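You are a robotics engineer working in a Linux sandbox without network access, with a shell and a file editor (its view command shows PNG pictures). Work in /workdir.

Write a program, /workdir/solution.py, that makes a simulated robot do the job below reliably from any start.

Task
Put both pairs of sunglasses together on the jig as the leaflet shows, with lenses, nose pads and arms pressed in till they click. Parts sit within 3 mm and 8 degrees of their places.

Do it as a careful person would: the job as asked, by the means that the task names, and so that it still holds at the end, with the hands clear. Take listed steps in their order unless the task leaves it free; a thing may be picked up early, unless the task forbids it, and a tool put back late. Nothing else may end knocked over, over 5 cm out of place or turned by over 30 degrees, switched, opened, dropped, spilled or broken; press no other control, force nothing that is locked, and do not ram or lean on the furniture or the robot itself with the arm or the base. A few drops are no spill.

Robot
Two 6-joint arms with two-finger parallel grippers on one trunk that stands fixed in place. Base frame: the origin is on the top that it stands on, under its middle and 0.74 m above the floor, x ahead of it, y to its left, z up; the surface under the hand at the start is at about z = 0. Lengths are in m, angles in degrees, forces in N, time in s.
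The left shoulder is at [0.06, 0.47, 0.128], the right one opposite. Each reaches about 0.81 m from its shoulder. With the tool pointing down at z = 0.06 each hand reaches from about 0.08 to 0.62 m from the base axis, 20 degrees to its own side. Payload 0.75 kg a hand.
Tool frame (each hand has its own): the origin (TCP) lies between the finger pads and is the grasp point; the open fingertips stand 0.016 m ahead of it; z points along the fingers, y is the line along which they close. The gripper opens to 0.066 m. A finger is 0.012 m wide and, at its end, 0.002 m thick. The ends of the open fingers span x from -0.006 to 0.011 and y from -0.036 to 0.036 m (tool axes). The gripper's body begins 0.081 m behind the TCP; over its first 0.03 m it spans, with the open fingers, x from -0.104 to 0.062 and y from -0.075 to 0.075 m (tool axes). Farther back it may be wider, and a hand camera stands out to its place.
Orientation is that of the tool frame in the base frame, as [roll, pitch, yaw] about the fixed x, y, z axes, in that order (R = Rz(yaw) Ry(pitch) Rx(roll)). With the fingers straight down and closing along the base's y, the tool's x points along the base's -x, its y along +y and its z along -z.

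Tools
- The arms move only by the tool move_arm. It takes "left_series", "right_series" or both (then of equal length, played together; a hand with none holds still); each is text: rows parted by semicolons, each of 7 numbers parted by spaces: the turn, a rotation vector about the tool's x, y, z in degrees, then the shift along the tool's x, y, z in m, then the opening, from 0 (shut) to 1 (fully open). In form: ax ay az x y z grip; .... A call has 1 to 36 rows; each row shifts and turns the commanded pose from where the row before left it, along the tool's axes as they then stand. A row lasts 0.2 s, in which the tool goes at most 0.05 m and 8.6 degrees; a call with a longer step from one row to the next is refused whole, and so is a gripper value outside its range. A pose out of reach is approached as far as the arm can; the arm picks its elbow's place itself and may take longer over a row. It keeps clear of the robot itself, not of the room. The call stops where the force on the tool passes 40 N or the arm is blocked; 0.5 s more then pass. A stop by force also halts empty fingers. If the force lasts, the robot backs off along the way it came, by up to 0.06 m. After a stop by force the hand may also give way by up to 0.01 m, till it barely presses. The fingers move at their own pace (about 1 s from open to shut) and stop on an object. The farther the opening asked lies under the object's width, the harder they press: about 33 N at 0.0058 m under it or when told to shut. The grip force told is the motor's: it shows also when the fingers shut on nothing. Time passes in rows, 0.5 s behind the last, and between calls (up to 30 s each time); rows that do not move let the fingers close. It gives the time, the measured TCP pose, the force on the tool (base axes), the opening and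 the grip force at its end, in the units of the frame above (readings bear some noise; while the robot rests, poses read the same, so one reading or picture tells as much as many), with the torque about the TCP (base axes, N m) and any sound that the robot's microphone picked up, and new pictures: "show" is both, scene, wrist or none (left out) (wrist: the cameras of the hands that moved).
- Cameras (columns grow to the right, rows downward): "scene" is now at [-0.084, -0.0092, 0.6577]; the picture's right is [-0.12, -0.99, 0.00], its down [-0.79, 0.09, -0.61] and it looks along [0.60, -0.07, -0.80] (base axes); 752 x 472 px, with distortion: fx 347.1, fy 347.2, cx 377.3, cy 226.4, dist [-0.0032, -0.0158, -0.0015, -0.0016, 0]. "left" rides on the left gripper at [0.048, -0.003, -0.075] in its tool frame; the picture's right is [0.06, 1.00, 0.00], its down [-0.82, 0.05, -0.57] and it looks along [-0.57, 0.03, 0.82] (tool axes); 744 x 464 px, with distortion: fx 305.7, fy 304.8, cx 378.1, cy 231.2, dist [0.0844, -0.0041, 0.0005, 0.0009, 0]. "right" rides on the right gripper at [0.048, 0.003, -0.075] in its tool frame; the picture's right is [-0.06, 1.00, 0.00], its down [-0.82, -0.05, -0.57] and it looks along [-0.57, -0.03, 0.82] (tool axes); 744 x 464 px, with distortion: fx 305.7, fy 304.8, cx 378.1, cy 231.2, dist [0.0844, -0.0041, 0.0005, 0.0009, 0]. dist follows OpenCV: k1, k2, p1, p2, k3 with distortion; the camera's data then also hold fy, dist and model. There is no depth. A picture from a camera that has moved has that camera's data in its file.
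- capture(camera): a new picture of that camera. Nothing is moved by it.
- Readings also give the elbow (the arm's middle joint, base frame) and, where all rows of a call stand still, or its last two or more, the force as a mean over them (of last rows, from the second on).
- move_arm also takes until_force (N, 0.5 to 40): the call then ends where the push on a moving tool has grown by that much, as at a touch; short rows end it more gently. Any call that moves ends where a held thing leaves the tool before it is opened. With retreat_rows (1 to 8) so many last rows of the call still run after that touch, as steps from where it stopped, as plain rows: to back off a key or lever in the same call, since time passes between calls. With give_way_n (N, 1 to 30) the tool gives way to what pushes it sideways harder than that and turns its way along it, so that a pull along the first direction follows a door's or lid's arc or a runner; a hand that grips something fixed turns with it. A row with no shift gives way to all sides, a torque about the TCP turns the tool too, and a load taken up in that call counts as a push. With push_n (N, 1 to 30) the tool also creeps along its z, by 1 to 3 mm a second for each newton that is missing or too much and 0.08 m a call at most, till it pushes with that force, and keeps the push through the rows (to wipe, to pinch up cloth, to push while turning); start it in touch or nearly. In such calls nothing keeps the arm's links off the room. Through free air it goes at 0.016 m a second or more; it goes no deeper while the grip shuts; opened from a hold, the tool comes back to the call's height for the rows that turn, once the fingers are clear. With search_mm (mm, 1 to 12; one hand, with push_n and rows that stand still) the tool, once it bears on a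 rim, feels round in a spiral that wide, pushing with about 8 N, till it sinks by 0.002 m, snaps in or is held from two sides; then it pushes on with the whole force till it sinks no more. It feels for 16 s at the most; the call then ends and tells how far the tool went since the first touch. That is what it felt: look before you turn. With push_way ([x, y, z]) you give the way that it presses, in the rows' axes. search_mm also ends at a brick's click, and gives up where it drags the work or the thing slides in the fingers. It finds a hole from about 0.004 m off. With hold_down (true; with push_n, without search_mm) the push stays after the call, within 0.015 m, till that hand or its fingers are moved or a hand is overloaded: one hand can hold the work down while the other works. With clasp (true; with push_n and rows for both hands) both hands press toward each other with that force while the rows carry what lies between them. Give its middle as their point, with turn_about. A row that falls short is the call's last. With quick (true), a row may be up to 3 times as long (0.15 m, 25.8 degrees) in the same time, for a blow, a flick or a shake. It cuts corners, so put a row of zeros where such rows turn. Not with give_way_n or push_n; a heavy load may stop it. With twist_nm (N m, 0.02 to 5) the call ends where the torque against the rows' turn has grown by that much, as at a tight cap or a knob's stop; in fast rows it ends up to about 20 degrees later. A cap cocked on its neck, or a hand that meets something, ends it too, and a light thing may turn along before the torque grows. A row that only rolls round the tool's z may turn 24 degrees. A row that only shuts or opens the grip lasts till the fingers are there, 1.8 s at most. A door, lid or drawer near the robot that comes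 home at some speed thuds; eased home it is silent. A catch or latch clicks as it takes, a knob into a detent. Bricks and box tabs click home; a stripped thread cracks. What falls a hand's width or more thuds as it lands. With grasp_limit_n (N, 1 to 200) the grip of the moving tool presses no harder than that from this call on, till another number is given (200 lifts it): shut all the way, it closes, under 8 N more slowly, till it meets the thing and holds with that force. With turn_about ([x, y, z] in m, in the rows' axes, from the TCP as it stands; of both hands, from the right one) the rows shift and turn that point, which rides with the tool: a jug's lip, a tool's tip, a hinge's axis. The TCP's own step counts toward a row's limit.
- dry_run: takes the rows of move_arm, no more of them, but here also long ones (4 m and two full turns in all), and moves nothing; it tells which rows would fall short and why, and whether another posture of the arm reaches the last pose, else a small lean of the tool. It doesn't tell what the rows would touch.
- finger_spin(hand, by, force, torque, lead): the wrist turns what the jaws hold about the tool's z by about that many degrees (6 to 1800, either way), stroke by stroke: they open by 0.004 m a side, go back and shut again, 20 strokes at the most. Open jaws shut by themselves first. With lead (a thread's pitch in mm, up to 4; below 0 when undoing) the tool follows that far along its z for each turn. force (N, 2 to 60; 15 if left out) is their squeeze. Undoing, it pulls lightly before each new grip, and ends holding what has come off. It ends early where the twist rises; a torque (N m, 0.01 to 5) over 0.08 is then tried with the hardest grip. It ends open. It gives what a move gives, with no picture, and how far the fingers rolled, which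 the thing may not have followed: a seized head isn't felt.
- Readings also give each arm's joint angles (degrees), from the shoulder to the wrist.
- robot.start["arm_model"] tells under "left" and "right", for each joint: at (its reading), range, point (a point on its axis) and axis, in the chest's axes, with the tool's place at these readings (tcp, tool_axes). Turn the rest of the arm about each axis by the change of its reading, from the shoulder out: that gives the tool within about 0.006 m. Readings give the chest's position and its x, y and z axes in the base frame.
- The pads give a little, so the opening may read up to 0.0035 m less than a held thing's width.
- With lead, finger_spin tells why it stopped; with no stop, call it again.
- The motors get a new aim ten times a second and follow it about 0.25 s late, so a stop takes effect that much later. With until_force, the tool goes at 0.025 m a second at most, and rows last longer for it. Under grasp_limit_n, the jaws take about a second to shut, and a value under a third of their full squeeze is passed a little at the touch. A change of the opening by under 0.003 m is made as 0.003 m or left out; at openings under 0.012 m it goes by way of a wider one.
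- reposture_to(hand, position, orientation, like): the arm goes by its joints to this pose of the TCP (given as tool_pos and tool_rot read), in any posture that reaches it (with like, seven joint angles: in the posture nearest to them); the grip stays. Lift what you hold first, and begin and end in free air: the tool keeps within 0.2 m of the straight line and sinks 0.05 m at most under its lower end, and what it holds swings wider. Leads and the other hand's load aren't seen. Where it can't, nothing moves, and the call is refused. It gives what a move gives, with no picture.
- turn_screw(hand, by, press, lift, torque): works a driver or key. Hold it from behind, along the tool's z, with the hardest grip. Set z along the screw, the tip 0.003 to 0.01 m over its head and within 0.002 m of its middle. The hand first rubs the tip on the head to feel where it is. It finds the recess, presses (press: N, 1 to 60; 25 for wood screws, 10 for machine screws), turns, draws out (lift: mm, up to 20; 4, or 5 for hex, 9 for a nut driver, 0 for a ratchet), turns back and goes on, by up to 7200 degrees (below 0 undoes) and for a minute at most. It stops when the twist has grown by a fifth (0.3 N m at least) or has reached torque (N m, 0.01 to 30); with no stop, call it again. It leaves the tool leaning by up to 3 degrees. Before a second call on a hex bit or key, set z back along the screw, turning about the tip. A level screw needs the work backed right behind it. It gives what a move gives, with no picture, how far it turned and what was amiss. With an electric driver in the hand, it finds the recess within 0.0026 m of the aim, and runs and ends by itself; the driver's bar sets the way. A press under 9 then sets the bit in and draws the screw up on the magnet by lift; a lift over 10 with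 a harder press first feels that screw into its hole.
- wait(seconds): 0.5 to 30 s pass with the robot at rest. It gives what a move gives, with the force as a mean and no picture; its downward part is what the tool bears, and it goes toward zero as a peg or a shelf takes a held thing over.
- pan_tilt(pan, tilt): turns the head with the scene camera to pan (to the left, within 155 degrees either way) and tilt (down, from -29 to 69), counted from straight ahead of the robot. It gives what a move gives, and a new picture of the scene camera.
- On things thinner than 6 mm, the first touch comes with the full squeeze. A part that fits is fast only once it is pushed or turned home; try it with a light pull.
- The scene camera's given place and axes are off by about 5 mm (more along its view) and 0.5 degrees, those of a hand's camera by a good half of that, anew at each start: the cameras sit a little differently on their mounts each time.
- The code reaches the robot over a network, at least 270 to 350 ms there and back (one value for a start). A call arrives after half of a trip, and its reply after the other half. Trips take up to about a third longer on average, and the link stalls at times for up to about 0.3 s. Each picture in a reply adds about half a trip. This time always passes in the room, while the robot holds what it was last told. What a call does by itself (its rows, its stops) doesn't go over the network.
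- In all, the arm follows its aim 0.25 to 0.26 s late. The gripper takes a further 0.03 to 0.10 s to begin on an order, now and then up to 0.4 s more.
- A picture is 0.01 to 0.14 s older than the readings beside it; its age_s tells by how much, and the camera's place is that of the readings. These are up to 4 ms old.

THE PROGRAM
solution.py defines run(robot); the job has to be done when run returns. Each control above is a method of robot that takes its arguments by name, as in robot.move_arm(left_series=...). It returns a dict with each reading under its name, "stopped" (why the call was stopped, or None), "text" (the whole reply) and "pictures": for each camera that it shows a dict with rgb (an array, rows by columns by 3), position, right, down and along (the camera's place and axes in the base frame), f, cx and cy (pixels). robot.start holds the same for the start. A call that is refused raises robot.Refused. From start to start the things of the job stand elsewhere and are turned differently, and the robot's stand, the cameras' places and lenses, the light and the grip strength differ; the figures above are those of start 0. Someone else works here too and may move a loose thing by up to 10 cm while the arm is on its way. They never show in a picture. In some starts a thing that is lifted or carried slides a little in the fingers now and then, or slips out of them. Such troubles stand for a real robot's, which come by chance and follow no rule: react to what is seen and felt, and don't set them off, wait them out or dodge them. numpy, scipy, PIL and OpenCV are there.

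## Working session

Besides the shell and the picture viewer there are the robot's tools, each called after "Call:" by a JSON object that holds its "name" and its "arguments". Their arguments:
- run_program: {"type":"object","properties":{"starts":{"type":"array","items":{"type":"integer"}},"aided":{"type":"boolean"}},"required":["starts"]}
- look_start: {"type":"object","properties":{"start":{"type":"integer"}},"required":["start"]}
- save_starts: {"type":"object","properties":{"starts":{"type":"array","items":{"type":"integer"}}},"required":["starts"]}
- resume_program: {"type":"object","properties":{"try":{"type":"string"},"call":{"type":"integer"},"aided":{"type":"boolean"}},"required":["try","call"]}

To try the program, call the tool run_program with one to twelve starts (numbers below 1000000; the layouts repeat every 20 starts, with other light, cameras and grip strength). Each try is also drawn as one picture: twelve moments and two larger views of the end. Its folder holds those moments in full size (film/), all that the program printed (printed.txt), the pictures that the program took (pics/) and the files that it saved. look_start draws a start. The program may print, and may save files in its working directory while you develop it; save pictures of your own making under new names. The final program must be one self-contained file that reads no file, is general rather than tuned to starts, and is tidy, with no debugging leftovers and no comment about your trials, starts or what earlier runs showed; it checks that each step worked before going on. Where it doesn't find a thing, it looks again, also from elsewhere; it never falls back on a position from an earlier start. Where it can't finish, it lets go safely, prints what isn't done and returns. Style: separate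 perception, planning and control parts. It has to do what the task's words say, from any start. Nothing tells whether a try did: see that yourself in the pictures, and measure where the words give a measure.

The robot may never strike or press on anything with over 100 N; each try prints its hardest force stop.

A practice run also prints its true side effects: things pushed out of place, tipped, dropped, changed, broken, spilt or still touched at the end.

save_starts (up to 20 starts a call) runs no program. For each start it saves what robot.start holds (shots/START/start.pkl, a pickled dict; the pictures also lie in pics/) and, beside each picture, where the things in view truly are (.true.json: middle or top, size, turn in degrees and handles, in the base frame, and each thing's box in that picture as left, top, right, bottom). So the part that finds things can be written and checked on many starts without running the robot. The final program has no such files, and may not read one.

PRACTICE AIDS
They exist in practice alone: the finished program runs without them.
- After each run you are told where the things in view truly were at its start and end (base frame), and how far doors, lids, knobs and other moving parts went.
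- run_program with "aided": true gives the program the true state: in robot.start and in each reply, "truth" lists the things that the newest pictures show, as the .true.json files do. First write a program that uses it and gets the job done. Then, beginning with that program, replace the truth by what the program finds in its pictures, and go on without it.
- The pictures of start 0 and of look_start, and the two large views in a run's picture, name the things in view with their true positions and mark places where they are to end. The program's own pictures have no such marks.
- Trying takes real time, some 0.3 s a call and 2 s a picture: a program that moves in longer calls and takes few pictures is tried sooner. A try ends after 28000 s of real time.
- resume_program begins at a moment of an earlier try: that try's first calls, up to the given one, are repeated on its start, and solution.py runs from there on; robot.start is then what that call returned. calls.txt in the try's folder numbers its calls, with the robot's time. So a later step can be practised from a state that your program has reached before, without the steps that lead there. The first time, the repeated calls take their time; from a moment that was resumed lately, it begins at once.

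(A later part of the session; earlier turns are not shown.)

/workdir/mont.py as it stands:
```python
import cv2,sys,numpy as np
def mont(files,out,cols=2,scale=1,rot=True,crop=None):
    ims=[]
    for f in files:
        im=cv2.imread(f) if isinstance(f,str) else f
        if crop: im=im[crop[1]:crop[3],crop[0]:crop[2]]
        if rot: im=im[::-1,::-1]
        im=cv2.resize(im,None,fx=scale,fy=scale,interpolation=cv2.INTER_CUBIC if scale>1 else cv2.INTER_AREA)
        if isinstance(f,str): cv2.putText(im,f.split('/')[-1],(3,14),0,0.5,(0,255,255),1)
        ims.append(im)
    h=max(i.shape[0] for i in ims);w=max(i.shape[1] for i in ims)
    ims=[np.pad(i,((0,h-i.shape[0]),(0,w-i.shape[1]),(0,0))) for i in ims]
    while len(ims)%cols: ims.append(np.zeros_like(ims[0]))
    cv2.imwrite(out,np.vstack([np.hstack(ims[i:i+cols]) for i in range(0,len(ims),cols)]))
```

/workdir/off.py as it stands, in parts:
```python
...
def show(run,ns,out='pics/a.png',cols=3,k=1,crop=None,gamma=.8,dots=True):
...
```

Call:
{"name": "resume_program", "arguments": {"try": "027_start0", "call": 251, "aided": true}}

```text
start 0: the program ran to its end; ended at 705 s after 102 calls; force stops 0; side effects: none; picture: runs/032_start0/film.png
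truly, at the start (base frame, m): tortoiseshell sunglasses front middle [0.232, 0.282, 0.026], turned -88.0 degrees; coral sunglasses front middle [0.239, -0.307, 0.026], turned -98.0 degrees; green lens middle [0.293, 0.334, 0.023], turned -88.0 degrees; green lens middle [0.297, 0.234, 0.023], turned -88.0 degrees; orange nose pad middle [0.294, 0.284, 0.025], turned -88.0 degrees; tortoiseshell sunglasses arm middle [0.338, 0.32, 0.08], turned -88.0 degrees; tortoiseshell sunglasses arm middle [0.34, 0.25, 0.08], turned -88.0 degrees; blue lens middle [0.308, -0.266, 0.023], turned -98.0 degrees; blue lens middle [0.294, -0.365, 0.023], turned -98.0 degrees; white nose pad middle [0.301, -0.316, 0.025], turned -98.0 degrees; coral sunglasses arm middle [0.35, -0.288, 0.08], turned -98.0 degrees; coral sunglasses arm middle [0.34, -0.357, 0.08], turned -98.0 degrees; sunglasses jig middle [0.35, 0.0, 0.018], turned -90.0 degrees; tortoiseshell parts board middle [0.287, 0.284, 0.022], turned -88.0 degrees; leaflet middle [0.556, -0.084, 0.133], turned -85.0 degrees; coral parts board middle [0.293, -0.315, 0.022], turned -98.0 degrees
truly, at the end (base frame, m): tortoiseshell sunglasses front middle [0.35, 0.086, 0.036], turned -91.0 degrees; coral sunglasses front middle [0.239, -0.307, 0.026], turned -98.0 degrees; green lens middle [0.35, 0.119, 0.034], turned 75.0 degrees; green lens middle [0.349, 0.052, 0.034], turned 103.0 degrees; orange nose pad middle [0.355, 0.086, 0.041], turned -92.0 degrees; tortoiseshell sunglasses arm middle [0.352, 0.151, 0.103], turned -89.0 degrees; tortoiseshell sunglasses arm middle [0.351, 0.02, 0.103], turned -89.0 degrees; blue lens middle [0.308, -0.266, 0.023], turned -98.0 degrees; blue lens middle [0.294, -0.365, 0.023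], turned -98.0 degrees; white nose pad middle [0.301, -0.316, 0.025], turned -98.0 degrees; coral sunglasses arm middle [0.35, -0.288, 0.08], turned -98.0 degrees; coral sunglasses arm middle [0.34, -0.357, 0.08], turned -98.0 degrees; tortoiseshell parts board middle [0.281, 0.289, 0.022], turned -87.0 degrees; sunglasses jig middle [0.35, 0.0, 0.018], turned -90.0 degrees; coral parts board middle [0.293, -0.315, 0.022], turned -98.0 degrees; leaflet middle [0.556, -0.084, 0.133], turned -85.0 degrees
 515 [ 0.98  0.87  0.43 -0.12  0.25 -0.18]
   12 front  0.68 375 [-0.75 -0.33  0.55 -0.07  0.67 -0.96]
   12 placed 1.00 147 [-0.43  0.34 -1.07  0.58  0.75  1.32]
DONE arm
[('tortoiseshell sunglasses arm', array([333., 324.,  80.])), ('tortoiseshell sunglasses arm', array([350.,  20., 103.]))]
== tortoiseshell arm [13.05 65.55  3.55] 621.7
   plan [19.2  0.   0.   0. ]
   13 board  0.81 192 [ 0.47  3.27 -6.17  1.25 -1.12  2.02]
   13 part   0.93  69 [ 0.04  0.18 -0.03  0.19  0.04 -0.93]
   14 board  0.93 195 [-3.86 -1.96  3.18 -0.09  0.76  0.  ]
   14 part   1.00  97 [ 0.01  0.14  0.    0.15  0.14 -0.76]
   settle 2 7s [0.08 0.95] 1.72 [ 0.07 -0.01 -0.35] [-0.62 -0.51]
   15 board  0.88 183 [-0.73 -1.13  0.53 -0.1   0.08 -0.05]
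   15 part   1.00  75 [ 0.02  0.22  0.01  0.14  0.54 -0.03]
   settle 2 4s [-0.24  0.3 ] 0.04 [-0.14 -0.07  0.69] [-0.48 -0.45]
   grip 4.1000000000000005 [-1.98  0.54 -0.08  0.02 -0.43 -0.02]
   16 held   0.99  82 [ 0.87  0.77  0.49  0.09  1.33 -0.2 ]
   17 held   0.99  82 [-0.02  0.    0.14  0.05  0.16 -0.06]
   17 jig    0.71 483 [-0.43  0.05 -5.61  0.4  -0.92 -0.49]
   17 front  0.72 418 [-0.4   0.21  0.38  0.06  0.63 -0.34]
   18 held   0.99  82 [-0.16  0.09  0.08  0.08  0.22 -0.08]
   18 jig    0.75 302 [-1.35 -0.7  -0.31  0.19  0.69  0.07]
   18 front  0.70 238 [-0.13  0.21  0.32  0.06  0.64 -0.16]
   settle 2 3s [-0.01  0.11] 0.52 [ 0.   -0.28 -0.38] [-0.6 -0.4]
   19 held   0.99  82 [-0.12  0.07  0.1   0.09  0.06 -0.02]
   19 jig    0.67 180 [-0.5  -0.16 -0.38  0.03  0.5   0.16]
   19 front  0.85 186 [ 0.04 -0.08  0.13  0.11  0.72 -0.39]
   19 socket 0.79  46 [-0.62 -0.12 -0.11 -0.   -0.   -0.  ]
   miss [-0.68 -0.43] 1.60
   settle 6 24s [0.25 0.08] 0.10 [-0.39  0.07 -0.04] [-0.65 -0.28]
   push 3 [-1.23  0.47  4.2 ] [-1.21  2.49  0.47] [0.79 0.31 0.16]
   push 3 [-1.24  0.54  2.39] [-0.28 -0.31  2.09] [0.71 0.32 0.4 ]
   push 4 [-1.19  0.41  1.9 ] [-0.48  1.25  5.12] [ 0.95  0.4  -0.01]
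   push 8 [-1.19  0.75  1.62] [-1.25  2.27  9.5 ] [1.17 0.29 0.19]
   push 12 [-0.97  0.78  1.44] [-0.65  1.96 12.34] [1.32 0.17 0.02]
!! 698.6 None ['heard: snap']
   push 16 [-0.85  0.33  0.36] [-1.42  1.77 15.7 ] [1.32 0.17 0.02]
   20 jig    0.70 441 [ 1.86  0.39  0.28 -0.17 -0.62 -0.07]
   20 front  0.71 397 [ 0.15 -0.12 -0.01  0.15  0.53 -0.28]
   20 placed 1.00 142 [-4.85 -0.24  2.41  0.42  1.79  1.21]
DONE arm
[('tortoiseshell sunglasses arm', array([352., 151., 103.])), ('tortoiseshell sunglasses arm', array([351.,  20., 103.]))]
```

```bash
cd /workdir; cat runs/032_start0/printed.txt | tr -s ' ' | cut -c1-170 | head -80
```

```text
== tortoiseshell arm [ 13.05 -65.55 3.55] 496.0
 plan [14.11 0. 0. 0. ]
 1 board 0.88 290 [ 1.81 5.31 2.31 -0.51 -0.22 0.08]
 1 part 0.86 85 [ 0.14 -0.01 -0. -0.26 0.48 1.03]
 2 board 0.88 263 [-1.31 -0.99 -0.09 0.08 0.09 -0.09]
 2 part 0.99 97 [ 0.08 -0.11 0. -0.12 0.4 0.29]
 settle 1 2s [0.09 0.85] 0.32 [ 0.45 -0.39 -0.16] [-0.78 -0.24]
 3 board 0.84 205 [-0.32 -0.92 -0.55 -0.03 -0.12 -0.1 ]
 3 part 0.97 72 [ 0.02 -0.12 0.01 -0.13 0.45 0.35]
 settle 4 14s [-0.12 0.12] 0.31 [0.56 0.04 0.02] [-0.55 -0.4 ]
 grip 4.0 [-0.65 -0.01 -0.25 0.42 -0.13 -0.5 ]
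 4 held 0.84 67 [ 0.43 -0.15 0.27 -0.26 0.86 -0.06]
 5 held 0.95 77 [ 0.24 -0.08 0.21 -0.03 -0.01 0.01]
 5 jig 0.74 691 [ 2.87 -0.59 4.34 -0.12 -0.63 0.32]
 5 front 0.80 476 [-0.03 0.03 0.02 -0.05 -0.04 -0.08]
 6 held 0.91 74 [-0.09 0.09 0.11 0.08 -0.08 -0.08]
 6 jig 0.75 486 [-1.09 0.19 -0.46 -0.1 0.02 -0.17]
 6 front 0.75 345 [-0.31 -0.15 0.23 -0.12 0.05 -0.16]
 settle 4 12s [0.12 0.04] 0.74 [-0.07 -0.11 -0.36] [-0.86 -0.41]
 7 held 0.90 73 [-0.15 0.08 0.07 0.09 0.2 0.01]
 7 jig 0.78 353 [-0.45 -0.53 -0.05 -0.03 0.17 -0.06]
 7 front 0.81 251 [-0.22 -0.14 0.22 -0.18 0.24 -0.26]
 7 socket 0.64 28 [-0.03 0.29 -0. 0. -0. -0. ]
 miss [-0.06 -0.19] 0.91
 push 3 [-1.12 0.26 6.07] [-1.58 4.73 2.31] [0.63 0.33 0.36]
 push 3 [-1.11 0.16 6.07] [-1.67 4.46 4.42] [0.63 0.33 0.36]
 push 3 [-0.91 0.06 6.09] [-1.72 4.32 4.15] [0.62 0.23 0.36]
 8 held 0.88 71 [-0.12 0.06 0.09 0.07 0.28 -0.03]
 8 jig 0.71 347 [ 0.16 -0.02 0.19 0.2 0.27 0.26]
 8 front 0.77 251 [-0.16 -0.16 0.23 -0.22 0.43 -0.61]
 8 socket 0.74 26 [-0.1 -0.09 -0.04 0. -0. -0. ]
 rel [-0.92 0.59 6.01 0.53 0.06 0.4 ]
 settle 4 8s [-0.31 -0.5 ] -0.16 [-0.14 0.15 -0.58] [-0.84 -0.22]
 9 held 0.89 72 [-0.14 -0.05 0.08 -0.05 0.01 -0. ]
 9 jig 0.76 325 [-0.14 0.33 -0.26 -0.26 -0.18 -0.35]
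 9 front 0.80 249 [-0.27 -0.22 0.35 -0.24 0.57 -0.35]
 9 socket 0.71 34 [-0.05 0.21 0.01 -0. -0. -0. ]
 miss [-0.09 0.26] 0.84
 push 3 [-0.17 -0.06 6.23] [-1.26 3.42 3.31] [0.76 0.09 0.6 ]
 push 3 [-0.07 -0.21 6.24] [-0.57 0.61 5.22] [ 0.68 -0.01 0.73]
 push 3 [ 0.14 -0.43 6.16] [-0.71 0.7 6.28] [ 0.68 -0.11 0.63]
 10 held 0.88 71 [-0.15 0.09 0.08 0.11 0.19 -0.03]
 10 jig 0.75 358 [ 0.08 -0.66 0.4 0.19 0.39 0.23]
 10 front 0.80 258 [-0.24 -0.19 0.34 -0.15 0.64 -0.46]
 10 socket 0.74 28 [-0.1 0.09 -0.05 0. -0. -0. ]
 rel [-0.06 0.54 6.06 0.52 -0.44 0.47]
 settle 4 15s [-0.03 -0.06] -0.02 [-0.08 -0.15 -0.36] [-0.8 -0.31]
 11 held 0.91 74 [-0.09 -0.11 0.09 -0.11 -0.02 -0.02]
 11 jig 0.75 333 [ 0.03 0.17 -0.58 -0.11 -0.14 -0.16]
 11 front 0.81 245 [-0.37 -0.25 0.34 -0.26 0.75 -0.16]
 11 socket 0.67 29 [-0.07 0.42 -0.01 0. -0. -0. ]
 miss [1.19 0.52] 1.39
 settle 4 14s [-0.13 -0.09] 0.87 [-0.19 -0.36 -0.21] [-0.85 -0.57]
 push 3 [0.45 1.08 5.01] [-0.31 0.74 1.66] [0.34 0.56 0.54]
 push 3 [0.35 1.15 2.33] [-0.07 1.98 1.14] [0.57 0.45 0.64]
 push 4 [-0.13 0.91 0.43] [0. 1.45 1.88] [0.81 0.64 0.43]
 push 8 [-0.02 0.93 0.24] [-1.25 4.4 6.85] [0.96 0.54 0.26]
 push 12 [0.09 0.88 0.15] [-0.71 1.24 10.89] [1.11 0.53 0.19]
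!! 615.8 None ['heard: snap']
 push 16 [ 0.41 0.57 -0.93] [-1.65 3.83 14.25] [1.34 0.52 0.08]
 12 jig 0.65 515 [ 0.98 0.87 0.43 -0.12 0.25 -0.18]
 12 front 0.68 375 [-0.75 -0.33 0.55 -0.07 0.67 -0.96]
 12 placed 1.00 147 [-0.43 0.34 -1.07 0.58 0.75 1.32]
DONE arm
[('tortoiseshell sunglasses arm', array([333., 324., 80.])), ('tortoiseshell sunglasses arm', array([350., 20., 103.]))]
== tortoiseshell arm [13.05 65.55 3.55] 621.7
 plan [19.2 0. 0. 0. ]
 13 board 0.81 192 [ 0.47 3.27 -6.17 1.25 -1.12 2.02]
 13 part 0.93 69 [ 0.04 0.18 -0.03 0.19 0.04 -0.93]
 14 board 0.93 195 [-3.86 -1.96 3.18 -0.09 0.76 0. ]
 14 part 1.00 97 [ 0.01 0.14 0. 0.15 0.14 -0.76]
 settle 2 7s [0.08 0.95] 1.72 [ 0.07 -0.01 -0.35] [-0.62 -0.51]
 15 board 0.88 183 [-0.73 -1.13 0.53 -0.1 0.08 -0.05]
 15 part 1.00 75 [ 0.02 0.22 0.01 0.14 0.54 -0.03]
 settle 2 4s [-0.24 0.3 ] 0.04 [-0.14 -0.07 0.69] [-0.48 -0.45]
 grip 4.1000000000000005 [-1.98 0.54 -0.08 0.02 -0.43 -0.02]
 16 held 0.99 82 [ 0.87 0.77 0.49 0.09 1.33 -0.2 ]
 17 held 0.99 82 [-0.02 0. 0.14 0.05 0.16 -0.06]
 17 jig 0.71 483 [-0.43 0.05 -5.61 0.4 -0.92 -0.49]
 17 front 0.72 418 [-0.4 0.21 0.38 0.06 0.63 -0.34]
```

```bash
cd /workdir; python -c "
from off import *
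show('032',[7,8,9,10,11,19],out='pics/b.png',cols=6,k=8,crop=(340,375,380,450),gamma=.55)
show('032',[7,8,9,10,11,19],out='pics/c.png',cols=6,k=8,crop=(340,375,380,450),gamma=.55,dots=False)
cv2.imwrite('pics/a.png',np.vstack([cv2.imread('pics/b.png'),cv2.imread('pics/c.png')]))
"
```

```text
(no output)
```

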